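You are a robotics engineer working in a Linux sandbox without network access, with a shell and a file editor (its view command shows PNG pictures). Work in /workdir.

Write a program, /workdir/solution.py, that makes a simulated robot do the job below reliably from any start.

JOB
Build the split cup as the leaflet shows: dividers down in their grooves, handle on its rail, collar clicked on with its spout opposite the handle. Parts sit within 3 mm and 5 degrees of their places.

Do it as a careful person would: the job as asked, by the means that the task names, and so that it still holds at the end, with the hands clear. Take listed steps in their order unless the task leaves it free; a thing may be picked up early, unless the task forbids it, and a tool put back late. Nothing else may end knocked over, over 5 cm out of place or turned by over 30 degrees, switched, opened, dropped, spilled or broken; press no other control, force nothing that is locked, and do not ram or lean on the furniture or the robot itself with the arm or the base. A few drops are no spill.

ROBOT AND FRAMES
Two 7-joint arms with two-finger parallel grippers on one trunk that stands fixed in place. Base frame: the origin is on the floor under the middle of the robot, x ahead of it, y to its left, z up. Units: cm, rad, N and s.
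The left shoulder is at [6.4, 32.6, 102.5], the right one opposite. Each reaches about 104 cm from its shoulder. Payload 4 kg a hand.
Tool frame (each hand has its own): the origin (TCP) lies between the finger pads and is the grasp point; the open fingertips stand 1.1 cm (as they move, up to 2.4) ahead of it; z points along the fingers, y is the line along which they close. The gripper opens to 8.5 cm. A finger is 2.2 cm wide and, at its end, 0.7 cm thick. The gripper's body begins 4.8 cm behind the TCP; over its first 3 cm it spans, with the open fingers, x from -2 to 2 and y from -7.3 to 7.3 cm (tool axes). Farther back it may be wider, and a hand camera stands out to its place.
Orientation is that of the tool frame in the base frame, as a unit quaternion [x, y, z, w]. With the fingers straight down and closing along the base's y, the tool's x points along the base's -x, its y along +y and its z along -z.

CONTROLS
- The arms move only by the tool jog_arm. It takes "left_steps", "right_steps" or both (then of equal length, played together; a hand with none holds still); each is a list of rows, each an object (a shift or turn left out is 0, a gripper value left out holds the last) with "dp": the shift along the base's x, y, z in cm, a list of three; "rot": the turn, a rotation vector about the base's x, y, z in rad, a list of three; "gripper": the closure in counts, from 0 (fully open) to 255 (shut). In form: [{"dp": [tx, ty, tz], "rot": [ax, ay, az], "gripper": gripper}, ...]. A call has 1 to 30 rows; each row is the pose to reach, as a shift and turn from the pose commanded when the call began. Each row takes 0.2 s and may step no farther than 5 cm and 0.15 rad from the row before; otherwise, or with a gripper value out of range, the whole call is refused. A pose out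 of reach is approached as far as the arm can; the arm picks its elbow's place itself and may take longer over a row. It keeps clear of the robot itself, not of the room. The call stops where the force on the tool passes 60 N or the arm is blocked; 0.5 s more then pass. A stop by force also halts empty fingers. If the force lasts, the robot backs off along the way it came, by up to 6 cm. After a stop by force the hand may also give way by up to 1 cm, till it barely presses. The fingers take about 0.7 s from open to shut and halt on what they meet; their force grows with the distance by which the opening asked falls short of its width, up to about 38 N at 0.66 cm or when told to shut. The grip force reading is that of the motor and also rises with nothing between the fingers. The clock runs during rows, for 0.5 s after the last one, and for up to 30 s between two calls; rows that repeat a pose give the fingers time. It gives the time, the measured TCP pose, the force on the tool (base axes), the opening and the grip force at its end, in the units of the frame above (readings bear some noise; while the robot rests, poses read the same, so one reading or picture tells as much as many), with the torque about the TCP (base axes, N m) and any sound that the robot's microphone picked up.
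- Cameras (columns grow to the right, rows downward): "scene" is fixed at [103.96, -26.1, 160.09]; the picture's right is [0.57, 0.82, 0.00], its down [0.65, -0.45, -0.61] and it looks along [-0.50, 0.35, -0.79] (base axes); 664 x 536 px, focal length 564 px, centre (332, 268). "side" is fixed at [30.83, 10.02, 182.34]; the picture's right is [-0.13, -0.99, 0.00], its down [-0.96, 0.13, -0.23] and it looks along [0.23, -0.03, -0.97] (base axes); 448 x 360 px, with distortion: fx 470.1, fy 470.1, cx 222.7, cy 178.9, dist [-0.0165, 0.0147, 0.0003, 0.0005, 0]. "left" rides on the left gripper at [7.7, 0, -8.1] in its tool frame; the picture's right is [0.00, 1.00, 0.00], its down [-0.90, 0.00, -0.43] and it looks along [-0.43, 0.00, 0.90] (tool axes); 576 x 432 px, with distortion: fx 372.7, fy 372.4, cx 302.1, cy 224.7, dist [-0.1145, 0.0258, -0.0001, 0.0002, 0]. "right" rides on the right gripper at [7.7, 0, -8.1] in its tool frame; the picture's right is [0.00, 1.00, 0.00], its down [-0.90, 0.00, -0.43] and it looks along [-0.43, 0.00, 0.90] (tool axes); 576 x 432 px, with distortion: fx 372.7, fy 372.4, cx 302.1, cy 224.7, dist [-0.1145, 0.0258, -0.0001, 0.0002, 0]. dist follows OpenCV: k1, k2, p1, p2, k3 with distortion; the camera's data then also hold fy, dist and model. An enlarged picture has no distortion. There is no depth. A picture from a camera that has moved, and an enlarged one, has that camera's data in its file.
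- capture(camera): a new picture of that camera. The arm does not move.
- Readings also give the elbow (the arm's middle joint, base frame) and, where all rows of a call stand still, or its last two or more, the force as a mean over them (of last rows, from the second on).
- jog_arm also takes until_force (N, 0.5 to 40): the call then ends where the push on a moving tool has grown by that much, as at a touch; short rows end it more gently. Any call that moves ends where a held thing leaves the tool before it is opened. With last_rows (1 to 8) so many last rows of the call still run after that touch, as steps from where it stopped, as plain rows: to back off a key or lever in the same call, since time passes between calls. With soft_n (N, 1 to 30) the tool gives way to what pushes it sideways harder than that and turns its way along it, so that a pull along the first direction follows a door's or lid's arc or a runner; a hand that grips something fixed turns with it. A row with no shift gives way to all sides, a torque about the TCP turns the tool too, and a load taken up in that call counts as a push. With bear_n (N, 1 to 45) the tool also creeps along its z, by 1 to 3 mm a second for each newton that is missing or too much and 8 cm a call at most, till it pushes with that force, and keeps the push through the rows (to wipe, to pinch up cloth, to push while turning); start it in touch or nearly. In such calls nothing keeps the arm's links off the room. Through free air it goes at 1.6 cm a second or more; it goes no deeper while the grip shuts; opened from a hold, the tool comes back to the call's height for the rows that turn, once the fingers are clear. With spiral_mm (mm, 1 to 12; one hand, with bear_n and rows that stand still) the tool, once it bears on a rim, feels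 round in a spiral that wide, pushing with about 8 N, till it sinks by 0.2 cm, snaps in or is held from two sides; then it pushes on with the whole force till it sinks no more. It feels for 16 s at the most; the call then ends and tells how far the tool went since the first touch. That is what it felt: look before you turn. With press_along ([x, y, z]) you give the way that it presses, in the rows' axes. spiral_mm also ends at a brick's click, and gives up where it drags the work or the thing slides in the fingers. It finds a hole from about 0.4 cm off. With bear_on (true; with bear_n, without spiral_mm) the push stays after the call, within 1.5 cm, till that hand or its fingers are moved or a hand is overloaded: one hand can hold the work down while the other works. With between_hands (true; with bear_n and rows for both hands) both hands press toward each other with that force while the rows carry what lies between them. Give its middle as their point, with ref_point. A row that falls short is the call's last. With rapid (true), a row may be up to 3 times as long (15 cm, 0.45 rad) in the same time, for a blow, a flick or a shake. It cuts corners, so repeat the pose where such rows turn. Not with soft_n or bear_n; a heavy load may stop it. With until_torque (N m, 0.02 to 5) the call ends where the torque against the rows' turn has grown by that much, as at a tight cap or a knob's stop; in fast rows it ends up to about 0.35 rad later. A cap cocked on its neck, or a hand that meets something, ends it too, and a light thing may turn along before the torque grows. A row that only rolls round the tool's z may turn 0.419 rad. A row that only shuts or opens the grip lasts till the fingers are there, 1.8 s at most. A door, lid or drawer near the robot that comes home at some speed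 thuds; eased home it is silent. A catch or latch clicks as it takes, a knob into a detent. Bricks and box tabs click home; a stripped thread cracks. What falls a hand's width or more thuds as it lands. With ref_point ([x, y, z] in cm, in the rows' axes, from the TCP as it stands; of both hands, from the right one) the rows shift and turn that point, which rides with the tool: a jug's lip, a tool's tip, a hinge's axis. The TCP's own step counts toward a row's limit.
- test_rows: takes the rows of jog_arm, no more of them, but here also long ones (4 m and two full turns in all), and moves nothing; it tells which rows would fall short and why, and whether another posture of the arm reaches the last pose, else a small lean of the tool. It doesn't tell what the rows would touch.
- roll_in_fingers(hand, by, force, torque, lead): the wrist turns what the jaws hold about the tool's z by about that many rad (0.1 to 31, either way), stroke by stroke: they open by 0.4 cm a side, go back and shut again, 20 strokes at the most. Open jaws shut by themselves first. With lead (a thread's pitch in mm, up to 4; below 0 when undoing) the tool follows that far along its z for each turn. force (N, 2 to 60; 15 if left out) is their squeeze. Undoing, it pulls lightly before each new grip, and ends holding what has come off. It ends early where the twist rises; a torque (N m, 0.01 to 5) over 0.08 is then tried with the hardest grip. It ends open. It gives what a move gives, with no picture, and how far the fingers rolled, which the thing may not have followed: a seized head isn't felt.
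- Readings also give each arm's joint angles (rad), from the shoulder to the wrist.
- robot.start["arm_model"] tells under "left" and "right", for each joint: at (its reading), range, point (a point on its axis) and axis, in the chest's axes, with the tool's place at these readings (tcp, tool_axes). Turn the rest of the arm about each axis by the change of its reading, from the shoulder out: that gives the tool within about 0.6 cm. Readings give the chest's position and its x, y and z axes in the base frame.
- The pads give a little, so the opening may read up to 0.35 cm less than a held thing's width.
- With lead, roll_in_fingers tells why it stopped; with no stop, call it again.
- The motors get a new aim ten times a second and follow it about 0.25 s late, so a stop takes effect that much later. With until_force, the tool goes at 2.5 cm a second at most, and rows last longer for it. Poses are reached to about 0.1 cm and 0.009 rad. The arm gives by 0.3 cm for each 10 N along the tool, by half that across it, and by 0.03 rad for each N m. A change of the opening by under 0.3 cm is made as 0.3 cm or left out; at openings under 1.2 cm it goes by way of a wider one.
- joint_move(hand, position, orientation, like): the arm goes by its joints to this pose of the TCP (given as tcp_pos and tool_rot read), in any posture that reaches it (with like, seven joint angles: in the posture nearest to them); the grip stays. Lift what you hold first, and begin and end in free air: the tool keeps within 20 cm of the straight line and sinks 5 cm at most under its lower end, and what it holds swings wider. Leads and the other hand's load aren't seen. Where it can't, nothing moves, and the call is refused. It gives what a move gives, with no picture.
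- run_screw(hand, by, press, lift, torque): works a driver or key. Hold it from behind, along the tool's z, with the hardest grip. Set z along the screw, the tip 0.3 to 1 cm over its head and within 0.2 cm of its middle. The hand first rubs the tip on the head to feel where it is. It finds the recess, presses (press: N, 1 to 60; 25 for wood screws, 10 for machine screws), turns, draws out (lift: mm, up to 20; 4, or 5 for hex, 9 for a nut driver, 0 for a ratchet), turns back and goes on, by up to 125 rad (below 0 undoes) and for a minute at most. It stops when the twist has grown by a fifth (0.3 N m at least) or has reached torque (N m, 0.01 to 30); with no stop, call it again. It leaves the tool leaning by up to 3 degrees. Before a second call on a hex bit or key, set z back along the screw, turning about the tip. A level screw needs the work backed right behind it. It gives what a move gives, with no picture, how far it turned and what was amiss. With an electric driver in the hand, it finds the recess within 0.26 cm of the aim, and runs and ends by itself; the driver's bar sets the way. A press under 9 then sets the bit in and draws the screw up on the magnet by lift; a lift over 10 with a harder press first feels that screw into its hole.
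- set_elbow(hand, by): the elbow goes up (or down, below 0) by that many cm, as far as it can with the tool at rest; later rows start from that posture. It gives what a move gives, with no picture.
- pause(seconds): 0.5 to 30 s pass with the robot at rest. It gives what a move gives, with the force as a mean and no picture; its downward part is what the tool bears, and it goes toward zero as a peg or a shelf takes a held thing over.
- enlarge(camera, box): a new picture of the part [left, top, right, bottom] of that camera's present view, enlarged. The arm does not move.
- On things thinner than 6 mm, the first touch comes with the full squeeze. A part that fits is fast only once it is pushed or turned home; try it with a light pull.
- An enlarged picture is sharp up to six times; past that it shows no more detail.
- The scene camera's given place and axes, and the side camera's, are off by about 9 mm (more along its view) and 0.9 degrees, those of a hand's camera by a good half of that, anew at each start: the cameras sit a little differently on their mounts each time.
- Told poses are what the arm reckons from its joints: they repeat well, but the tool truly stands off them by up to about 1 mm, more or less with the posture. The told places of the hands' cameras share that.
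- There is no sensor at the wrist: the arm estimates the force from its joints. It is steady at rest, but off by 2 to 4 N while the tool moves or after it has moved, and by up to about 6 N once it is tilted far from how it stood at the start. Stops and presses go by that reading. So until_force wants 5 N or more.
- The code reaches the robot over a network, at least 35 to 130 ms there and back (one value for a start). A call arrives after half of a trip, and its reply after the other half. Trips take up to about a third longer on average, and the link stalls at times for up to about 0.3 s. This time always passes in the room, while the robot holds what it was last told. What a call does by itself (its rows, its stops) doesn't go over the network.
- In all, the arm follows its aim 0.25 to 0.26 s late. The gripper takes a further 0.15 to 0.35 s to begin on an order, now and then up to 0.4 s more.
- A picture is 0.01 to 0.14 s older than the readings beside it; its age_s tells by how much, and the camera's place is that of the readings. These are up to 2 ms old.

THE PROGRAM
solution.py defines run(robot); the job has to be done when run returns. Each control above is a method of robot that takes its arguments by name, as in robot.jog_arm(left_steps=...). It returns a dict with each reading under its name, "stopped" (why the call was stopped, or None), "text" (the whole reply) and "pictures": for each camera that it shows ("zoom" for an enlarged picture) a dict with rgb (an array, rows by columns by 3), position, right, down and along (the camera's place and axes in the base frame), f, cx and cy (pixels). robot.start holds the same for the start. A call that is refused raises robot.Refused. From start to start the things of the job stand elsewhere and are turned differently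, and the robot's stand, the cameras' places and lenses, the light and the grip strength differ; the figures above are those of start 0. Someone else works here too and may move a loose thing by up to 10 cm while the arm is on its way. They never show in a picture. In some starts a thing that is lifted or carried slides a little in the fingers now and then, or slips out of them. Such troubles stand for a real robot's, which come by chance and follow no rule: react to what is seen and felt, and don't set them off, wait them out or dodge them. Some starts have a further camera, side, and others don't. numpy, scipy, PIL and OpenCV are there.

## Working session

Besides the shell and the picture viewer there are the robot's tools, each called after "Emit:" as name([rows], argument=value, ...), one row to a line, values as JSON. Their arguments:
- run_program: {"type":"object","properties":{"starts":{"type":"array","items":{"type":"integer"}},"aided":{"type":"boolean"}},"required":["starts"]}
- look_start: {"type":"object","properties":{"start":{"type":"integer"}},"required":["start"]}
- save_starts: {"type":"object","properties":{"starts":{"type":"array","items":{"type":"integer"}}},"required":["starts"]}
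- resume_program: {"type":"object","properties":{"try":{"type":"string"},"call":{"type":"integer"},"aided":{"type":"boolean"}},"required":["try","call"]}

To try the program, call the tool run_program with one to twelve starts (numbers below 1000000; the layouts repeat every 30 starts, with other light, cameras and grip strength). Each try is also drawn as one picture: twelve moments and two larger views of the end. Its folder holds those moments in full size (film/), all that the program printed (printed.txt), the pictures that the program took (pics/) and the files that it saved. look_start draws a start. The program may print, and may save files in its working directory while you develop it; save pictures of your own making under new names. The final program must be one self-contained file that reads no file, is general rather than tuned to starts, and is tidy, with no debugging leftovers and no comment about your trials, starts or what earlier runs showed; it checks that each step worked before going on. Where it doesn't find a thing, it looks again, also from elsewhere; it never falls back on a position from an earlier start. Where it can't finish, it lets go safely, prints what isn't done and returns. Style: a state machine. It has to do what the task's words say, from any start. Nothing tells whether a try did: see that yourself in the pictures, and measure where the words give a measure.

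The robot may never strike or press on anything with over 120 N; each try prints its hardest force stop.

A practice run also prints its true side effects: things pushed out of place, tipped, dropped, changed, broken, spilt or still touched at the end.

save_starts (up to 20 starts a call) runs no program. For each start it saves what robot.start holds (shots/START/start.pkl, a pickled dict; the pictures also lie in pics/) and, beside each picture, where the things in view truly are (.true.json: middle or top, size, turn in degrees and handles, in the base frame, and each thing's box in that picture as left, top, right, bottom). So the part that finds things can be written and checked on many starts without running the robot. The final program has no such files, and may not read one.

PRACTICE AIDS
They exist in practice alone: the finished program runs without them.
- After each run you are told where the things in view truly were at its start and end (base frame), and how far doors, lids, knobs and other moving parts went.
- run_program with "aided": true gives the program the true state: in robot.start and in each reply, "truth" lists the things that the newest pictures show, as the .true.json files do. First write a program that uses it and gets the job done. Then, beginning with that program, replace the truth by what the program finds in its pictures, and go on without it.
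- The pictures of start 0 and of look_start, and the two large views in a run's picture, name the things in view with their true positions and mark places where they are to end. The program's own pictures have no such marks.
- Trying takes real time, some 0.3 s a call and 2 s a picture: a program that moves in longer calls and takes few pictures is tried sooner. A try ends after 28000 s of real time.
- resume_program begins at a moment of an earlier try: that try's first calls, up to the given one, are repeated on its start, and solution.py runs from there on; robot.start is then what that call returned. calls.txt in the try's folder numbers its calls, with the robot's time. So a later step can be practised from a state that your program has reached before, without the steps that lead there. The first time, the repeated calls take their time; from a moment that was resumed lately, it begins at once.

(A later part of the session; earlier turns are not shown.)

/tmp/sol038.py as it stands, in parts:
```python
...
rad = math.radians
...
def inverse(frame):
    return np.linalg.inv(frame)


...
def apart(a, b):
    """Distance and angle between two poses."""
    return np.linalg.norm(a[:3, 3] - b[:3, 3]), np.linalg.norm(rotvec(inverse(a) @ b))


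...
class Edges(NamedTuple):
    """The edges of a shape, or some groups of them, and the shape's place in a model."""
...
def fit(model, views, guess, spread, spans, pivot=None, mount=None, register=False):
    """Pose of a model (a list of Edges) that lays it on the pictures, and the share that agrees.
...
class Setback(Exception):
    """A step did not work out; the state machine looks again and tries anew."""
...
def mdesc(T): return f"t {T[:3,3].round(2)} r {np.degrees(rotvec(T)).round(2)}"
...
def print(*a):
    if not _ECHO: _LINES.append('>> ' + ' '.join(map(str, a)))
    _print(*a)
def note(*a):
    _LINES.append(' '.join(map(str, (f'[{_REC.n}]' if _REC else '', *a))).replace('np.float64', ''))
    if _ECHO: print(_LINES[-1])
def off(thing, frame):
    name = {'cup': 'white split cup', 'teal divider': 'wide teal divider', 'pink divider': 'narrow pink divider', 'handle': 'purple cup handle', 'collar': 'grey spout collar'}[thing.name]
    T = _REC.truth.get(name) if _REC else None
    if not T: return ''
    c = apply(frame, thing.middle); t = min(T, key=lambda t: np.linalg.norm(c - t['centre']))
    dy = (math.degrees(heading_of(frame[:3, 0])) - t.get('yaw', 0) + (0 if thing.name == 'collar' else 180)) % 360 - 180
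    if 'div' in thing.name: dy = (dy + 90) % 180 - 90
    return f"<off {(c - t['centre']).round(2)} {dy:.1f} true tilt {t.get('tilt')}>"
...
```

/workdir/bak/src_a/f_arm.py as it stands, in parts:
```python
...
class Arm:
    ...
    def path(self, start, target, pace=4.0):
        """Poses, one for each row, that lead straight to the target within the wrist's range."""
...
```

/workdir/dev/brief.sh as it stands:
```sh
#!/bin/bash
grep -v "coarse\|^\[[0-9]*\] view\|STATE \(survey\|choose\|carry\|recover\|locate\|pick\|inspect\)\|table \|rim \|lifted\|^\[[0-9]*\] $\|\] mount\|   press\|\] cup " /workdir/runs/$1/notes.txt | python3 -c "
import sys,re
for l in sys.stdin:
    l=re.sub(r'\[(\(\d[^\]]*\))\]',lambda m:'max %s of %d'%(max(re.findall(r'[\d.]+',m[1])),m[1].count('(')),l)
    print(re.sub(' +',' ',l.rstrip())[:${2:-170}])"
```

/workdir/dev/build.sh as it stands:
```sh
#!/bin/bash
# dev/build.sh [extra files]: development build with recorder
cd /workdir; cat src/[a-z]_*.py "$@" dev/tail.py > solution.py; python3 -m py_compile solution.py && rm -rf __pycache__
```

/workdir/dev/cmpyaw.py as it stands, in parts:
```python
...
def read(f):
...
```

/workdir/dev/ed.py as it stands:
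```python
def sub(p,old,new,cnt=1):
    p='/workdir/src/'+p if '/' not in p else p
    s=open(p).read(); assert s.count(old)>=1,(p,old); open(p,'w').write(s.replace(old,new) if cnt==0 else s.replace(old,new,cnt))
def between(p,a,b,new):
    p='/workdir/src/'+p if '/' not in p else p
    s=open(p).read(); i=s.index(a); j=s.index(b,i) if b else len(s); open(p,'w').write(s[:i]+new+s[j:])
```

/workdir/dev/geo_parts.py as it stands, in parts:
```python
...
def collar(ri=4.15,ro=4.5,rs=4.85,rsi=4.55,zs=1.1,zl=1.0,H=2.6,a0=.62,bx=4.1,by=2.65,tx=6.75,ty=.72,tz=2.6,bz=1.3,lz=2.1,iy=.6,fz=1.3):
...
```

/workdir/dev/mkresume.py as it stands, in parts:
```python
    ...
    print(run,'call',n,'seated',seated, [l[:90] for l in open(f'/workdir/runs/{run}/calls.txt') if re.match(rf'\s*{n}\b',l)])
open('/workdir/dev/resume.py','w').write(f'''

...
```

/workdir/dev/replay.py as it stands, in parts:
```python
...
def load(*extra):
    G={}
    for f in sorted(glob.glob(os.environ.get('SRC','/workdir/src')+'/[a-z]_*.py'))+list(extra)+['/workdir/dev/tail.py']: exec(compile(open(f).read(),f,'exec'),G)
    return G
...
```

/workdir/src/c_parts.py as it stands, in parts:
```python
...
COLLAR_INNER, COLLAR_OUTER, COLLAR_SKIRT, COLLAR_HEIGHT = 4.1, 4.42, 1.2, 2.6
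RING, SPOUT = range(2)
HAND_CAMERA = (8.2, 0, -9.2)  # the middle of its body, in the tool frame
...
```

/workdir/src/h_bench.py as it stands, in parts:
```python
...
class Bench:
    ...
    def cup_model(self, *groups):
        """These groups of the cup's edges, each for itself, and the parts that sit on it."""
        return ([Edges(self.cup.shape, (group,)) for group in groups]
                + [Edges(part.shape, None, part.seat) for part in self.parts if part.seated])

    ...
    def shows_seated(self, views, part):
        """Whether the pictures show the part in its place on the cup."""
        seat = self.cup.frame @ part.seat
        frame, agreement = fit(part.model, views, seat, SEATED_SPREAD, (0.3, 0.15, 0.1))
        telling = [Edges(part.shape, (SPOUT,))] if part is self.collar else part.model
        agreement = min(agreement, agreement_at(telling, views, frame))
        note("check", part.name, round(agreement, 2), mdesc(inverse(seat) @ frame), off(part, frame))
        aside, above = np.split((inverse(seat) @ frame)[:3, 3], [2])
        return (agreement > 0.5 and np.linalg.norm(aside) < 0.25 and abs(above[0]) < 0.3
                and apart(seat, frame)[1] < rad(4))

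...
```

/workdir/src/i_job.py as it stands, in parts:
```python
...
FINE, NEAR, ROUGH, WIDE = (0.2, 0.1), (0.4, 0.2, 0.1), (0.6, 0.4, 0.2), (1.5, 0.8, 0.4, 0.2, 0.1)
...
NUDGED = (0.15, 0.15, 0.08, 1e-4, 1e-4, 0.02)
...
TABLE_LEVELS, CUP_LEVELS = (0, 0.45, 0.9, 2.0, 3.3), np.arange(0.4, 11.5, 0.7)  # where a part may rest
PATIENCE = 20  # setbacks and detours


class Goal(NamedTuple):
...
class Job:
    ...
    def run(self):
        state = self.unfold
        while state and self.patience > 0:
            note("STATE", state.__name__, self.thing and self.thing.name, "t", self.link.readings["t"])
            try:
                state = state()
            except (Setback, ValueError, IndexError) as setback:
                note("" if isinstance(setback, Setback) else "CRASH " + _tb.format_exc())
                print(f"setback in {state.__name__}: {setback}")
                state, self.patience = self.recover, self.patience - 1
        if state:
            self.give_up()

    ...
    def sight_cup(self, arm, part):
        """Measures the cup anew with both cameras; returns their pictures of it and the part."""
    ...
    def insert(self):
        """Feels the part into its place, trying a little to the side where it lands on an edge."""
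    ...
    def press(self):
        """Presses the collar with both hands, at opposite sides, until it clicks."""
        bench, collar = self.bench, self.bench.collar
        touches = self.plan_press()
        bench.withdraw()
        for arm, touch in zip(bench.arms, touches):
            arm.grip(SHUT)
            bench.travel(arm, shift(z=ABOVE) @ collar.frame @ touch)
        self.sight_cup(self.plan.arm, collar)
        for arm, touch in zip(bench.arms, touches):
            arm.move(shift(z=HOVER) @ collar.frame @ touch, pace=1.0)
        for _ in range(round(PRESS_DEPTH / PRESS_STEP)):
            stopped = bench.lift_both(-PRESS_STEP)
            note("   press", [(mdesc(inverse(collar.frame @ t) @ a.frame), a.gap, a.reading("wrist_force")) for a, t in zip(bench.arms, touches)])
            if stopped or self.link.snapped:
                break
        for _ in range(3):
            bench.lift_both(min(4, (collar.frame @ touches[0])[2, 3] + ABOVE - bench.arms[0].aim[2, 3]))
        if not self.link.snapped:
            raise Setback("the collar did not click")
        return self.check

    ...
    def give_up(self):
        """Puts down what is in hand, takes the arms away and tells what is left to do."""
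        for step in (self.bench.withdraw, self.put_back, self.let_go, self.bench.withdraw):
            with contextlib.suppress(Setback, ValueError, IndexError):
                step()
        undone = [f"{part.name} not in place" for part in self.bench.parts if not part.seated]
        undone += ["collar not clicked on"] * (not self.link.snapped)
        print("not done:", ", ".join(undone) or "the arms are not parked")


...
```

```bash
cd /workdir && cat > dev/collaryaw.py <<'E'
import glob,re,pickle,sys
for d in sorted(glob.glob('/workdir/runs/'+(sys.argv[1] if len(sys.argv)>1 else '0[2-9]*'))):
    try: notes=open(d+'/notes.txt').read()
    except: continue
    m=re.findall(r'\[(\d+)\] STATE insert collar',notes)
    if not m: continue
    n=int(m[-1]); start,log=pickle.load(open(d+'/rec.pkl','rb')); out=[]
    for i,(name,kw,r) in enumerate(log[n-3:],n-2):
        if isinstance(r,dict) and r.get('truth'):
            T={t['name']:t for t in r['truth']}
            if 'grey spout collar' in T and 'white split cup' in T:
                c,k=T['white split cup'],T['grey spout collar']; o=(c['yaw'],(k['yaw']-c['yaw']+180)%360-180,k['centre'][2],k.get('tilt'))
                if not out or out[-1]!=o: out.append(o)
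    pl=[l for l in notes.split('\n') if ' plan ' in l and 'grasp' in l][-1]; lo=re.findall(r'lower 0.45.*',notes)
    print(d[-12:],out,re.sub(' +',' ',pl[pl.index('plan')+5:pl.index('goal')]),lo and re.sub(' +',' ',lo[-1][17:]).split('] [')[1])
E
python3 dev/collaryaw.py | sed 's/\.0,/,/g' | cut -c1-220
```

```text
/021_start13 [(-115, 0, 86.3, 0), (-115, 0, 86.4, 0), (-115, 0, 86.3, 0), (-115, 0, 84.7, 0), (-115, 0, 84.6, 0), (-114, 0, 84.6, 0)] right 0.06 grasp t [-4.26 0. 4.1 ] r [-127.28 -127.28 -0. ]  []
/021_start30 [(-112, 0, 86.4, 0), (-112, 0, 84.8, 0), (-112, 0, 84.7, 0), (-112, 1, 84.6, 0)] right 0.64 grasp t [-3.89 1.77 4.26] r [142.39 99.7 -12.46]  []
/024_start11 [(-110, 0, 86.2, 0), (-110, 1, 86.3, 1), (-110, 1, 84.8, 1), (-110, 1, 84.7, 0), (-110, 1, 84.8, 3), (-110, 1, 84.8, 2), (-110, 1, 84.7, 2), (-108, -3, 84.7, 0)] right 0.06 grasp t [-4.26 0. 4.1 ] r [-127.28
/024_start14 [(-114, 0, 86.4, 0), (-114, 0, 84.7, 0), (-114, 0, 84.7, 1), (-114, 0, 84.6, 0)] right 0.06 grasp t [-4.26 0. 4.1 ] r [-127.28 -127.28 -0. ]  []
s/024_start2 [(-111, 0, 86.3, 1), (-111, 0, 86.2, 1), (-111, -1, 86.4, 1), (-111, -1, 84.7, 0), (-111, 0, 84.7, 0), (-111, 0, 84.6, 0)] right 1.33 grasp t [-4.22 -0.85 4.36] r [136.66 -95.69 24.1 ]  []
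s/024_start4 [(-112, 0, 86.3, 0), (-112, 0, 86.4, 0), (-112, 0, 84.8, 0), (-112, -1, 84.7, 0), (-112, -1, 84.7, 2), (-112, -1, 84.8, 1), (-112, -1, 84.8, 3), (-112, -1, 84.8, 2), (-112, -1, 84.7, 2), (-111, -2, 84.7, 0)]
s/024_start6 [(-114, -1, 86.4, 1), (-114, -1, 86.5, 1), (-114, -1, 86.6, 1), (-115, 0, 84.8, 1), (-115, 1, 84.7, 0), (-115, 1, 84.6, 0)] right 0.07 grasp t [-4.26 0. 4.1 ] r [-127.28 127.28 0. ]  []
s/024_start7 [(-113, 0, 86.4, 0), (-113, 0, 86.5, 0), (-113, 0, 84.8, 0), (-113, 1, 84.7, 0), (-113, 1, 84.6, 0)] right 0.06 grasp t [-4.26 0. 4.1 ] r [-127.28 127.28 0. ]  []
s/024_start8 [(-115, 1, 86.3, 0), (-115, 1, 84.8, 0), (-115, 2, 84.7, 0), (-115, 2, 84.6, 0)] right 0.25 grasp t [-4.26 0.33 4.26] r [ 122.05 -122.05 10.68]  []
s/024_start9 [(-111, 0, 86.3, 0), (-111, 0, 86.4, 0), (-111, 0, 84.7, 0), (-111, 0, 84.7, 1), (-111, 0, 84.6, 0)] right 0.06 grasp t [-4.26 0. 4.1 ] r [-127.28 -127.28 -0. ]  []
/025_start10 [(-113, 0, 86.3, 0), (-113, 0, 84.7, 0), (-113, 1, 84.7, 0), (-113, 0, 84.7, 0), (-113, 0, 84.6, 0)] right 0.06 grasp t [-4.26 0. 4.1 ] r [-127.28 127.28 0. ]  []
s/025_start3 [(-112, -1, 86.3, 0), (-112, -1, 84.7, 0), (-112, -1, 84.6, 0)] right 0.06 grasp t [-4.26 0. 4.1 ] r [-127.28 127.28 0. ]  []
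/025_start42 [(-113, 0, 86.2, 0), (-113, 0, 86.3, 0), (-113, 0, 84.7, 0), (-113, 0, 84.6, 0)] right 0.06 grasp t [-4.26 0. 4.1 ] r [-127.28 127.28 0. ]  []
/025_start49 [(-114, 0, 86.3, 1), (-114, 0, 84.8, 1), (-114, 0, 84.7, 0), (-114, 0, 84.6, 0)] right 0.64 grasp t [-3.89 1.77 4.26] r [ 98.42 -140.56 8.61]  []
/025_start58 [(-114, 0, 86.3, 0), (-114, 0, 84.7, 0), (-114, 0, 84.6, 0)] right 0.28 grasp t [-4.26 0.33 4.26] r [ 122.05 -122.05 10.68]  []
/025_start60 [(-114, 0, 86.1, 0), (-114, -1, 86.2, 1), (-115, 0, 84.7, 0), (-114, 0, 84.6, 0), (-115, 0, 84.6, 0)] right 1.04 grasp t [-3.89 1.77 4.26] r [142.39 99.7 -12.46]  []
s/025_start8 [(-111, 0, 86.2, 0), (-111, 0, 84.7, 0), (-111, -1, 84.7, 0), (-111, 0, 84.7, 0), (-111, 0, 84.6, 0)] right 0.25 grasp t [-4.26 0.33 4.26] r [ 122.05 -122.05 10.68]  []
/025_start95 [(-112, 0, 86.2, 1), (-112, 0, 86.3, 1), (-112, 0, 84.7, 0)] right 1.33 grasp t [-4.22 -0.85 4.36] r [136.66 -95.69 24.1 ]  []
/026_start16 [(-113, 1, 86.3, 0), (-113, 1, 86.3, 1), (-113, 1, 85.1, 1), (-113, 0, 84.7, 0), (-113, 0, 84.6, 0)] right 0.47 grasp t [-4.4 0. 2.99] r [-127.28 -127.28 -0. ]  -0.3 0.2 1.2
/026_start17 [(-115, 0, 86.3, 0), (-115, 0, 85.1, 0), (-115, 1, 84.7, 0), (-115, 0, 84.7, 0), (-115, 1, 84.7, 0), (-115, 1, 84.6, 0), (-115, 0, 84.6, 0)] right 0.47 grasp t [-4.4 0. 2.99] r [-127.28 127.28 0. ]  -0.2 -1.
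/026_start18 [(-114, 0, 86.3, 0), (-114, 0, 85.1, 0), (-114, 1, 84.7, 0), (-114, 1, 84.8, 1), (-114, 1, 84.7, 0), (-114, 2, 84.7, 0), (-114, 2, 84.7, 1), (-114, 2, 84.6, 0), (-115, 2, 84.6, 0)] right 0.47 grasp t [-4.4 0
/026_start20 [(-114, 0, 86.3, 0), (-114, 0, 85.1, 0), (-114, 1, 84.7, 0), (-114, 1, 84.6, 0)] right 0.47 grasp t [-4.4 0. 2.99] r [-127.28 -127.28 -0. ]  -0.6 -0.7 0.3
/026_start23 [(-113, -1, 86.3, 0), (-113, 0, 86.3, 1), (-113, 0, 85.2, 1), (-113, 2, 84.7, 0), (-113, 0, 84.7, 0), (-113, 0, 84.6, 0)] right 0.47 grasp t [-4.4 0. 2.99] r [-127.28 127.28 0. ]  -0.5 -2.4 4.2
/026_start49 [(-115, 1, 86.3, 1), (-115, 0, 86.3, 0), (-115, 0, 85.1, 0), (-115, 1, 84.7, 0), (-115, 1, 84.8, 1), (-115, 1, 84.7, 0), (-115, 1, 84.6, 0)] right 0.47 grasp t [-4.4 0. 2.99] r [-127.28 -127.28 -0. ]   0.5 -
/026_start51 [(-113, 0, 86.3, 1), (-113, 0, 85.2, 1), (-113, 1, 84.7, 0), (-113, 2, 84.7, 0), (-113, 2, 84.6, 0), (-113, 1, 84.6, 0)] right 0.7 grasp t [-4.4 0.28 3.15] r [ 122.05 -122.05 10.68]  -1.8 -0.1 1.3
/026_start59 [(-115, 0, 86.3, 0), (-115, 0, 86.3, 1), (-115, 0, 85.2, 1), (-114, -1, 84.7, 0), (-115, 0, 84.6, 0)] right 0.47 grasp t [-4.4 0. 2.99] r [-127.28 127.28 0. ]   1.8 -0.4 1.4
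s/026_start6 [(-113, 1, 86.2, 0), (-113, 1, 86.3, 0), (-113, 1, 85.1, 0), (-112, 1, 84.7, 0), (-113, 2, 84.7, 0), (-113, 2, 84.8, 1), (-113, 2, 84.7, 0), (-113, 2, 84.7, 1), (-113, 2, 84.6, 0)] right 0.5 grasp t [-4.4 0.
/026_start95 [(-115, 0, 86.2, 0), (-115, 0, 86.3, 0), (-115, 0, 86.2, 0), (-115, 0, 86.3, 0), (-115, 0, 85.1, 0), (-115, -1, 84.7, 0), (-115, -2, 84.7, 0), (-115, -1, 84.6, 0), (-115, -2, 84.6, 0)] right 1.72 grasp t [-4
/028_start16 [(-166, 0, 86.2, 0), (-166, 0, 85, 0), (-166, -1, 84.7, 0), (-166, 0, 84.6, 0), (-166, -1, 84.6, 0)] right 1.0 grasp t [-4.23 1.25 3.15] r [-142.39 -99.7 -12.46]  -1.6 -0.1 3.1
/028_start22 [(-113, -1, 86.2, 1), (-113, 0, 86.2, 0), (-113, 0, 85, 0), (-113, 0, 84.7, 0), (-113, 0, 84.8, 0), (-113, 0, 84.7, 0), (-113, 0, 84.6, 0)] left 0.86 grasp t [-4.4 0.28 3.15] r [ 122.05 -122.05 10.68]   0.9 
/028_start24 [(-113, 0, 86.3, 0), (-113, 0, 86.4, 0), (-113, 0, 85.1, 0), (-113, -2, 84.7, 0), (-113, -1, 84.7, 0), (-113, -1, 84.6, 0)] right 0.84 grasp t [-4.13 1.5 2.99] r [147.45 103.24 0. ]  0.7 0.2 0.7
/028_start25 [(-114, -1, 86.4, 0), (-114, -1, 86.3, 0), (-114, -1, 85.1, 1), (-114, -1, 84.7, 0), (-114, -1, 84.6, 0)] left 0.47 grasp t [-4.4 0. 2.99] r [-127.28 127.28 0. ]  -1.1 -0.4 1.2
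/028_start26 [(-113, 92, 86.3, 0), (-113, 92, 86.4, 0), (-113, 91, 86.3, 0), (-113, 91, 85.1, 0), (-113, 92, 84.7, 0), (-113, 92, 84.6, 0)] right 0.47 grasp t [-4.4 0. 2.99] r [-127.28 127.28 0. ]  -1.4 1.8 1.2
/028_start31 [(-113, 0, 86.2, 1), (-113, 0, 86.3, 1), (-113, 0, 85.2, 1), (-113, 0, 84.7, 0), (-113, 0, 84.6, 0), (-114, 0, 84.6, 0)] right 0.47 grasp t [-4.4 0. 2.99] r [-127.28 -127.28 -0. ]  1.3 1.6 1.3
/036_start26 [(-113, 0, 86.3, 0), (-113, 0, 85, 0), (-113, 0, 84.7, 0), (-113, 0, 84.6, 0), (-113, -1, 84.6, 0)] right 0.56 grasp t [-4.4 0. 2.99] r [-127.28 -127.28 -0. ]   0.4 1.3 -0.1
/038_start34 [(-112, 0, 86.3, 0), (-112, 0, 86.2, 1), (-112, 0, 86.2, 0), (-112, 0, 85, 0), (-112, 0, 84.7, 0), (-112, 1, 84.7, 0), (-112, 1, 84.6, 0), (-112, 0, 84.6, 0)] right 0.47 grasp t [-4.4 0. 2.99] r [-127.28 -12
/038_start36 [(-113, 0, 86.3, 1), (-113, 0, 85.1, 1), (-114, 1, 84.7, 0), (-114, 1, 84.6, 0), (-113, 0, 84.6, 0)] right 0.47 grasp t [-4.4 0. 2.99] r [-127.28 127.28 0. ]   2. -1. 2.7
/038_start37 [(-113, 0, 86.3, 0), (-113, 0, 86.2, 0), (-113, 0, 85.2, 0), (-113, 2, 84.7, 0), (-113, 2, 84.6, 0)] right 0.68 grasp t [-4.4 0.28 3.15] r [ 122.05 -122.05 10.68]  -1.1 1.3 3.5
/038_start39 [(-113, 1, 86.3, 0), (-113, 0, 86.3, 0), (-113, 0, 85.1, 1), (-113, 1, 84.7, 0), (-113, 1, 84.6, 0), (-113, 0, 84.6, 0)] right 0.47 grasp t [-4.4 0. 2.99] r [-127.28 -127.28 -0. ]   0.4 -1.8 3.3
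/038_start40 [(-113, 0, 86.2, 0), (-113, 0, 86.3, 0), (-113, 0, 85.1, 0), (-113, 2, 84.7, 0), (-113, 2, 84.6, 0)] right 0.47 grasp t [-4.4 0. 2.99] r [-127.28 127.28 0. ]  -0.3 -1.3 2. 
/038_start41 [(-112, 0, 86.2, 0), (-112, 0, 85.1, 0), (-112, 1, 84.7, 0), (-112, 0, 84.7, 0), (-112, 1, 84.7, 0), (-112, 1, 84.6, 0)] right 0.47 grasp t [-4.4 0. 2.99] r [-127.28 127.28 0. ]  -0.1 -0.5 1.3
/038_start43 [(-115, 0, 86.3, 0), (-115, 0, 85.3, 0), (-115, 0, 84.8, 2), (-115, -1, 84.7, 0), (-115, -1, 84.7, 1), (-115, -1, 84.6, 0)] right 0.47 grasp t [-4.4 0. 2.99] r [-127.28 127.28 0. ]  -2. -1.3 4. 
/038_start44 [(-114, 0, 86.2, 0), (-114, 0, 86.3, 0), (-114, 0, 86.2, 0), (-114, 0, 85.1, 0), (-114, -1, 84.7, 0), (-114, -3, 84.7, 0), (-114, -3, 84.6, 0)] right 0.68 grasp t [-4.4 0.28 3.15] r [122.05 122.05 -10.68]  -
/038_start46 [(-112, 0, 86.3, 1), (-112, 0, 85.2, 1), (-112, 0, 84.7, 0), (-112, 0, 84.6, 0), (-113, 1, 84.6, 0)] right 0.47 grasp t [-4.4 0. 2.99] r [-127.28 -127.28 -0. ]  -1.2 -1.2 5.2
/038_start47 [(-109, 0, 86.3, 0), (-109, 0, 86.4, 0), (-109, 0, 85.2, 0), (-109, 0, 84.7, 0), (-109, 0, 84.6, 0)] right 0.47 grasp t [-4.4 0. 2.99] r [-127.28 -127.28 -0. ]  1.5 1.3 3.7
```

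```bash
cd /workdir && cat > /tmp/e7.py <<'E'
import sys; sys.path.insert(0,'/workdir/dev')
from ed import *
sub('c_parts.py','RING, SPOUT = range(2)','BODY, SPOUT = range(2)')
sub('i_job.py','(RING,)','(BODY,)',0)
sub('h_bench.py','Edges(part.shape, None, part.seat)','Edges(part.shape, (BODY,), part.seat)')
sub('h_bench.py','< rad(4))','< rad(3))')
sub('i_job.py','''        self.sight_cup(self.plan.arm, collar)
''','''        views = self.sight_cup(self.plan.arm, collar)
        seen, _ = fit(collar.model, views, collar.frame, NUDGED, NEAR)
        note("before press", _, mdesc(inverse(collar.frame) @ seen), off(collar, seen))
        if apart(seen, collar.frame)[1] > rad(4):
            raise Setback("the collar has turned on the cup")
''')
sub('i_job.py','except (Setback, ValueError, IndexError) as setback:','except MISHAPS as setback:')
sub('i_job.py','contextlib.suppress(Setback, ValueError, IndexError)','contextlib.suppress(*MISHAPS)')
sub('i_job.py','''PATIENCE = 20  # setbacks and detours
''','''PATIENCE = 20  # setbacks and detours
MISHAPS = (Setback, ValueError, IndexError, TypeError)  # the latter arise from pictures that show too little
''')
E
python3 /tmp/e7.py; grep -n "RING" src/*.py; cat dev/mkresume.py
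```

```text
"""python3 dev/mkresume.py RUN[:CALL]...: writes dev/resume.py, a shim that goes on from the first drop of these tries."""
import sys,re,pickle
table={}
for a in sys.argv[1:]:
    run,_,call=a.partition(':')
    t=open(f'/workdir/runs/{run}/notes.txt').read()
    n=int(call or re.search(r'slipped out[^\n]*\n\[(\d+)\] STATE recover',t)[1])
    seated=len([m for m in re.finditer(r'\[(\d+)\] check (?:teal|pink|handle)[a-z ]*([\d.]+)',t) if int(m[1])<=n and float(m[2])>0.5])
    s,log=pickle.load(open(f'/workdir/runs/{run}/rec.pkl','rb'))
    r=next(r for _,_,r in log[:n][::-1] if isinstance(r,dict) and 't' in r)
    slots=[([float(x) for x in m[1].split()],float(m[2])) for m in re.finditer(r'coarse \w+ divider \S+ \[(.*?)\] yaw (\S+)',t[:t.index('STATE locate')])][-4:]
    table[tuple(list(r['left_tcp_pos'])+list(r['right_tcp_pos']))]=(seated,slots,{m[1]:([float(x) for x in m[2].split()],[float(x) for x in m[3].split()]) for m in re.finditer(r'mount (\w+) t \[(.*?)\] r \[(.*?)\]',t)},[([float(x) for x in m[2].split()],float(m[3])) for m in re.finditer(r'\[(\d+)\] mount .*?r \[.*?\] \S+ \[(.*?)\] yaw (\S+)',t) if int(m[1])<=n][-1])
    print(run,'call',n,'seated',seated, [l[:90] for l in open(f'/workdir/runs/{run}/calls.txt') if re.match(rf'\s*{n}\b',l)])
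open('/workdir/dev/resume.py','w').write(f'''

# dev only: begin from a resumed try, and stop when the part in work is seated
_TABLE = {table!r}
_job_init, _choose = Job.__init__, Job.choose
def _init(self, robot):
    here = list(robot.start['left_tcp_pos']) + list(robot.start['right_tcp_pos'])
    n, slots, mounts, cup = _TABLE[min(_TABLE, key=lambda k: math.dist(k, here))]; self._n = n
    pics = {{h: robot.capture(camera=h)['pictures'][h] for h in ('left', 'right')}}
    robot.start = {{**robot.start, 'pictures': pics,
                   'arm_model': {{h: {{'point': [None, [5.6, 33.36 * k, 0.0]]}} for h, k in (('left', 1), ('right', -1))}}}}
    _job_init(self, robot)
    for d in self.bench.parts[:n]: d.seated = True
    for arm in self.bench.arms:
        arm.mount.error = pose(mounts[arm.name][0], np.radians(mounts[arm.name][1])); self.calibrated.append(arm)
    self.bench.set_cup(pose(cup[0], UP * rad(cup[1]))); self.cup.seat = self.cup.frame; self.bench.table = cup[0][2]
    self.bench.grid = Grid((45, -60), (80, 60), 0.5)
    self.thing = self.bench.parts[n]
    self.patience = 5
    self.bench.slots = [pose(p, UP * rad(y)) for p, y in slots]
    for arm in self.bench.arms:
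        if arm.aim[2, 3] < 104: arm.follow(straight(arm.aim, arm.within_reach(shift(z=104 - arm.aim[2, 3]) @ arm.aim), 2))
def choose(self):
    b = self.bench
    return self.finish if b.parts[self._n].seated and self._n < 5 else _choose(self)
Job.__init__, Job.choose = _init, choose
''')
```

```bash
cd /workdir && python3 dev/mkresume.py 038_start38:299 && dev/build.sh dev/resume.py
```

```text
038_start38 call 299 seated 0 ['299 399.1 s enlarge\n']
```

Emit:
resume_program(try="038_start38", call=299, aided=true)

```text
start 38: the program ran to its end; ended at 529 s after 85 calls; force stops 0; side effects: none; picture: runs/039_start38/film.png
truly, at the start (base frame, cm): white split cup middle [68.2, 10.7, 80.2], turned 1.0 degrees; narrow pink divider middle [61.8, 37.5, 82.2], turned -92.0 degrees; wide teal divider middle [61.4, 25.9, 82.2], turned -92.0 degrees; wide teal divider middle [70.3, 37.2, 82.2], turned -92.0 degrees; narrow pink divider middle [69.9, 25.6, 82.2], turned -92.0 degrees; purple cup handle middle [65.9, -5.1, 79.4], turned 86.0 degrees; grey spout collar middle [67.1, -26.6, 78.2], turned -149.0 degrees; cup parts board middle [66.1, -15.6, 76.4], turned -90.0 degrees; divider stand middle [65.6, 31.6, 77.6], turned -92.0 degrees
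truly, at the end (base frame, cm): white split cup middle [61.4, 7.3, 80.2], turned -111.0 degrees; narrow pink divider middle [61.9, 37.3, 82.2], turned -91.0 degrees; wide teal divider middle [62.4, 7.5, 81.7], turned -111.0 degrees; wide teal divider middle [70.4, 37.1, 82.2], turned -91.0 degrees; narrow pink divider middle [70.1, 25.5, 82.2], turned -91.0 degrees; purple cup handle middle [65.9, -5.1, 79.4], turned 86.0 degrees; grey spout collar middle [67.1, -26.6, 78.2], turned -149.0 degrees
the split cup is built
cpu 16
```

```bash
cd /workdir && dev/brief.sh 039_start38 200; python3 - <<'E'
import pickle
s,log=pickle.load(open('/workdir/runs/038_start38/rec.pkl','rb')); last=None
for i,(n,k,r) in enumerate(log,1):
    if isinstance(r,dict):
        for t in r.get('truth') or []:
            if 'pink' in t['name'] and t['centre'][0]>66 and t['centre']!=last: last=t['centre']; print(i,n,last)
E
```

```text
[4] STATE unfold teal divider t 402.4
[44] loose teal divider max 0.81 of 2 [62.18 7.4 76.48] yaw -107.4 tilt 2.4 <off [ 0.07 -0.21 0.07] -1.4 true tilt 0>
[44] inspect 1.0 [61.49 7.76 76.01] yaw -113.7 tilt 0.0
[44] check teal divider 0.18 t [-0.17 -0.14 0.05] r [ 0. -0. 0.76] <off [ 0.26 -0.16 0.06] -4.8 true tilt 0>
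[50] loose teal divider max 0.77 of 20 [62.02 7.69 76.43] yaw 74.4 tilt 0.3 <off [ 0. -0.09 0.02] 0.4 true tilt 0>
[50] plan left 0.0 grasp t [-0. 0. 10.7] r [ 0. 180. 0.] goal [62.33 7.43 76.41] yaw -111.6 tilt 0.0
[54] before grasp 0.95 t [ 0.02 0.05 -0.03] r [ 0.26 -0.14 0.15] <off [-0.02 -0.07 -0. ] 0.5 true tilt 0>
[57] gripped 0.24 30.7 [ 1.6 1.5 -1.8] t [-0.04 -0.03 0.06] r [ 0.18 0.12 -0.1 ]
[58] STATE align teal divider t 491.4
[59] route [[7.8, 7.7, 20.2], [8.2, 7.4, 22.2]]
[66] held 0.99 moved t [-0.06 0.03 0.14] r [ 0.1 -0.03 0.07] to seat t [-0.06 0.04 11.23] r [ 0.1 -0.03 -0.58] <off [-0.01 -0.02 0.01] 0.3 true tilt 0> max 0.99 of 3
[70] held 1.0 moved t [-0. -0. -0.05] r [ 0.11 -0.15 -0.11] to seat t [-0.02 0.03 8.55] r [ 0.11 -0.11 -0.05] <off [-0.05 -0.04 -0.08] -0.2 true tilt 0> max 1.0 of 3
[71] STATE insert teal divider t 506.8
[73] lower 6.8 (0, 0) False t [-0.04 0.03 6.77] r [ 0.11 -0.11 -0.05] [ 2.9 2.2 -0.8] [-0.18 0.35 0.06]
[74] lower -0.3 (0, 0) False t [-0. 0.11 -0.04] r [ 0.24 0.08 -0.05] [-1. 2.3 1.8] [-0.12 0.02 -0.03]
[76] STATE check teal divider t 517.8
[78] check teal divider 1.0 t [ 0. 0. -0.01] r [0. 0. 0.13] <off [-0.05 -0.09 -0.02] -0.0 true tilt 0>
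[81] STATE finish teal divider t 521.8
>> the split cup is built
>> cpu 16
1 joint_move [69.9, 25.6, 82.2]
167 jog_arm [70.1, 25.5, 82.2]
980 jog_arm [70.1, 23.4, 82.2]
```

```bash
cd /workdir && grep -n "^\[9[5-9][0-9]\]" runs/038_start38/notes.txt | cut -c1-200 | tail -22; python3 - <<'E'
import pickle,numpy as np
s,log=pickle.load(open('/workdir/runs/038_start38/rec.pkl','rb')); last=None
for i in range(974,984):
    n,k,r=log[i-1]
    print(i,n,{a:len(b) if isinstance(b,list) else b for a,b in k.items()},r.get('left_tcp_pos'),r.get('left_finger_gap'),r.get('left_wrist_force'),[(t['name'][:9],t['centre'],t.get('tilt')) for t in r.get('truth') or [] if 'divider' in t['name']])
E
```

```text
479:[954] STATE survey teal divider t 1362.3
480:[964] rim 0.33229199051856995 [59.6   6.4  84.51]
481:[964] STATE inspect teal divider t 1371.1
482:[975] inspect 1.0 [59.33  6.61 75.99] yaw -112.2 tilt 0.0
483:[975] mount right t [-0.43  0.17  1.95] r [ 0.75  0.16 -0.3 ] 0.78 [59.32  6.61 75.99] yaw -112.8 tilt 0.0 <off [ 0.   -0.01  0.04] 0.2 true tilt 0>
484:[975] STATE choose teal divider t 1380.7
485:[975] STATE carry teal divider t 1380.7
486:[975] STATE align teal divider t 1380.7
487:[979] route [[16.1, 37.3, 16.6], [13.2, 9.1, 16.6], [13.2, 9.1, 16.6], [13.2, 9.1, 22.1], [5.8, 6.2, 22.1]]
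488:[989] cup 0.8 t [ 0.1   0.02 -0.02] r [ 0.   -0.   -0.08] <off [-0.01 -0.12  0.04] 0.1 true tilt 0>
489:[989] held 0.85 moved t [-0.01  0.03 -0.02] r [ 0.01  0.11 -0.08] to seat t [-0.25 -0.07 11.01] r [-0.3   0.39  0.19] <off [-0.02 -0.02 -0.  ] -0.7 true tilt 1> [(0.85), (0.85), (0.65)]
490:[993] cup 0.81 t [ 0.03 -0.01  0.01] r [ 0.   -0.   -0.05] <off [-0.03 -0.14  0.07] 0.1 true tilt 0>
491:[993] held 0.82 moved t [0.02 0.01 0.05] r [-0.06 -0.14  0.12] to seat t [-0.22 -0.09  8.47] r [-0.36  0.25  0.37] <off [-0.07 -0.06 -0.01] -0.5 true tilt 1> [(0.82), (0.82), (0.66)]
492:[996] cup 0.79 t [-0.02 -0.   -0.03] r [-0.   -0.    0.04] <off [-0.03 -0.12  0.03] 0.1 true tilt 0>
493:[996] held 0.81 moved t [-0.01 -0.05 -0.07] r [-0.15  0.01  0.06] to seat t [-0.13 -0.06  8.5 ] r [-0.51  0.26 -0.13] <off [-0.05 -0.04 -0.01] 0.0 true tilt 1> [(0.81), (0.81), (0.64)]
494:[997] STATE insert teal divider t 1412.5
495:[999] lower 6.8 (0, 0) True t [-0.07 -0.04  7.88] r [-0.48  0.1  -0.13] [ 1.4  1.8 -0.5] [-0.15  0.22 -0.04]
974 jog_arm {'right_steps': 1} [70.38, 37.28, 92.61] 0.24 [2.7, 1.3, -2.3] [('narrow pi', [61.9, 37.3, 82.2], 0), ('wide teal', [59.6, 6.5, 81.7], 0), ('wide teal', [70.4, 37.3, 87.3], 1), ('narrow pi', [70.1, 25.5, 82.2], 0), ('divider s', [65.8, 31.4, 77.6], 0)]
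975 enlarge {'camera': 'right', 'box': 4} None None None [('narrow pi', [61.9, 37.3, 82.2], 0), ('wide teal', [59.6, 6.5, 81.7], 0), ('wide teal', [70.4, 37.3, 87.3], 1), ('narrow pi', [70.1, 25.5, 82.2], 0), ('divider s', [65.8, 31.4, 77.6], 0)]
976 test_rows {'right_steps': 3} None None None [('narrow pi', [61.9, 37.3, 82.2], 0), ('wide teal', [59.6, 6.5, 81.7], 0), ('wide teal', [70.4, 37.3, 87.3], 1), ('narrow pi', [70.1, 25.5, 82.2], 0), ('divider s', [65.8, 31.4, 77.6], 0)]
977 test_rows {'right_steps': 3} None None None [('narrow pi', [61.9, 37.3, 82.2], 0), ('wide teal', [59.6, 6.5, 81.7], 0), ('wide teal', [70.4, 37.3, 87.3], 1), ('narrow pi', [70.1, 25.5, 82.2], 0), ('divider s', [65.8, 31.4, 77.6], 0)]
978 jog_arm {'right_steps': 15} [70.39, 37.29, 92.6] 0.24 [2.0, 0.8, -0.8] [('narrow pi', [61.9, 37.3, 82.2], 0), ('wide teal', [59.6, 6.5, 81.7], 0), ('wide teal', [70.4, 37.3, 87.3], 1), ('narrow pi', [70.1, 25.5, 82.2], 0), ('divider s', [65.8, 31.4, 77.6], 0)]
979 test_rows {'left_steps': 11} None None None [('narrow pi', [61.9, 37.3, 82.2], 0), ('wide teal', [59.6, 6.5, 81.7], 0), ('wide teal', [70.4, 37.3, 87.3], 1), ('narrow pi', [70.1, 25.5, 82.2], 0), ('divider s', [65.8, 31.4, 77.6], 0)]
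980 jog_arm {'left_steps': 15} [67.58, 9.19, 92.56] 0.24 [1.2, 0.7, -1.8] [('narrow pi', [61.9, 37.3, 82.2], 0), ('wide teal', [59.6, 6.5, 81.7], 0), ('wide teal', [67.7, 9.2, 87.3], 1), ('narrow pi', [70.1, 23.4, 82.2], 0), ('divider s', [65.8, 31.4, 77.6], 0)]
981 jog_arm {'left_steps': 20} [67.52, 9.18, 92.63] 0.24 [1.8, 3.3, -2.5] [('narrow pi', [61.9, 37.3, 82.2], 0), ('wide teal', [59.6, 6.5, 81.7], 0), ('wide teal', [67.5, 9.3, 87.3], 0), ('narrow pi', [70.1, 23.4, 82.2], 0), ('divider s', [65.8, 31.4, 77.6], 0)]
982 jog_arm {'left_steps': 8} [67.6, 9.16, 92.65] 0.24 [1.6, 1.9, -1.5] [('narrow pi', [61.9, 37.3, 82.2], 0), ('wide teal', [59.6, 6.5, 81.7], 0), ('wide teal', [67.6, 9.4, 87.3], 1), ('narrow pi', [70.1, 23.4, 82.2], 0), ('divider s', [65.8, 31.4, 77.6], 0)]
983 jog_arm {'left_steps': 3} [67.5, 9.15, 98.15] 0.24 [0.2, 1.9, -1.8] [('narrow pi', [61.9, 37.3, 82.2], 0), ('wide teal', [59.6, 6.5, 81.7], 0), ('wide teal', [67.5, 9.3, 92.8], 1), ('narrow pi', [70.1, 23.4, 82.2], 0), ('divider s', [65.8, 31.4, 77.6], 0)]
```

```bash
cd /workdir && grep "coarse pink\|route" runs/038_start38/notes.txt | cut -c1-160 | tail -22; cat dev/coarse.py; python3 dev/coarse.py 2>&1 | tail -40 | cut -c1-200
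```

```text
[646] coarse pink divider 0.67 [62.29 37.5  76.61] yaw -90.0 tilt 0.0 <off [ 0.39  0.2  -0.29] 1.0 true tilt 0>
[658] coarse pink divider 0.72 [70.29 25.5  76.61] yaw -90.0 tilt 0.0 <off [ 0.19  0.   -0.29] 1.0 true tilt 0>
[658] coarse pink divider 0.67 [62.29 37.5  76.61] yaw -90.0 tilt 0.0 <off [ 0.39  0.2  -0.29] 1.0 true tilt 0>
[674] route [[16.1, 37.1, 16.7], [13.2, 13.5, 16.7], [13.2, 13.5, 16.7], [13.2, 13.5, 22.2], [8.0, 7.4, 22.2]]
[709] route [[7.5, 7.4, 24.1], [12.7, 13.4, 24.1], [12.7, 13.4, 16.6], [12.7, 13.4, 16.6], [16.1, 37.2, 16.6]]
[740] route [[16.1, 37.2, 16.6], [12.7, 12.9, 16.6], [12.7, 12.9, 16.6], [12.7, 12.9, 22.1], [7.5, 6.8, 22.1]]
[774] route [[6.8, 6.6, 24.1], [12.1, 12.6, 24.1], [12.1, 12.6, 16.7], [12.1, 12.6, 16.7], [16.1, 37.2, 16.7]]
[802] route [[16.1, 37.2, 16.7], [12.1, 12.2, 16.7], [12.1, 12.2, 16.7], [12.1, 12.2, 22.2], [6.7, 6.3, 22.2]]
[821] route [[6.3, 6.2, 26.8], [13.7, 9.2, 26.8], [13.7, 9.2, 16.6], [13.7, 9.2, 16.6], [16.1, 37.2, 16.6]]
[849] route [[16.1, 37.2, 16.6], [11.8, 12.2, 16.6], [11.8, 12.2, 16.6], [11.8, 12.2, 22.1], [6.4, 6.3, 22.1]]
[884] route [[5.9, 6.2, 24.1], [13.3, 9.2, 24.1], [13.3, 9.2, 16.7], [13.3, 9.2, 16.7], [16.1, 37.3, 16.7]]
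[913] route [[16.1, 37.3, 16.7], [13.4, 9.1, 16.7], [13.4, 9.1, 16.7], [13.4, 9.1, 22.2], [6.0, 6.1, 22.2]]
[949] route [[5.7, 6.1, 24.1], [13.2, 9.1, 24.1], [13.2, 9.1, 16.6], [13.2, 9.1, 16.6], [16.1, 37.3, 16.6]]
[979] route [[16.1, 37.3, 16.6], [13.2, 9.1, 16.6], [13.2, 9.1, 16.6], [13.2, 9.1, 22.1], [5.8, 6.2, 22.1]]
[1016] route [[5.6, 6.1, 24.1], [13.0, 9.0, 24.1], [13.0, 9.0, 16.7], [13.0, 9.0, 16.7], [16.1, 37.2, 16.7]]
[1046] route [[16.1, 37.2, 16.7], [13.1, 9.1, 16.7], [13.1, 9.1, 16.7], [13.1, 9.1, 22.2], [5.7, 6.1, 22.2]]
[1081] route [[5.4, 6.1, 24.1], [12.8, 9.0, 24.1], [12.8, 9.0, 16.6], [12.8, 9.0, 16.6], [16.1, 37.3, 16.6]]
[1109] route [[16.1, 37.3, 16.6], [12.9, 8.9, 16.6], [12.9, 8.9, 16.6], [12.9, 8.9, 22.1], [5.5, 6.0, 22.1]]
[1144] route [[5.2, 6.0, 24.1], [12.7, 8.9, 24.1], [12.7, 8.9, 16.7], [12.7, 8.9, 16.7], [16.1, 37.3, 16.7]]
[1174] route [[16.1, 37.3, 16.7], [12.7, 8.8, 16.7], [12.7, 8.8, 16.7], [12.7, 8.8, 22.2], [5.2, 6.0, 22.2]]
[1208] route [[4.9, 6.0, 24.1], [12.4, 8.8, 24.1], [12.4, 8.8, 16.6], [12.4, 8.8, 16.6], [16.1, 37.3, 16.6]]
[1213] route [[16.1, 37.3, 16.6]]
"""python3 dev/coarse.py RUN...: replays up to the second map and prints coarse poses that are off."""
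import sys,io,contextlib,re; sys.path.insert(0,'/workdir/dev')
from replay import *
class Stop(BaseException): pass
for run in sys.argv[1:]:
    G=load(); J=G['Job']
    def stop(s): raise Stop
    J.choose=stop; buf=io.StringIO()
    try:
        with contextlib.redirect_stdout(buf): G['run'](Replay(run,None))
    except (Stop,End) as e: why=repr(e)
    L=[l for l in buf.getvalue().splitlines() if 'coarse' in l]; bad=0
    for l in L:
        m=re.search(r'tilt ([\d.]+) <off \[(.*?)\] (\S+) true tilt (\S+)>',l)
        if not m: print(l); continue
        d=np.linalg.norm([float(v) for v in m[2].split()]); 
        if d>1.5 or abs(float(m[1])-float(m[4]))>20: print('   ',l[:140])
    print(run,len(L),why[:40])
```

```bash
cd /workdir && cp -r src bak/src_j && dev/build.sh
```

```text
(no output)
```

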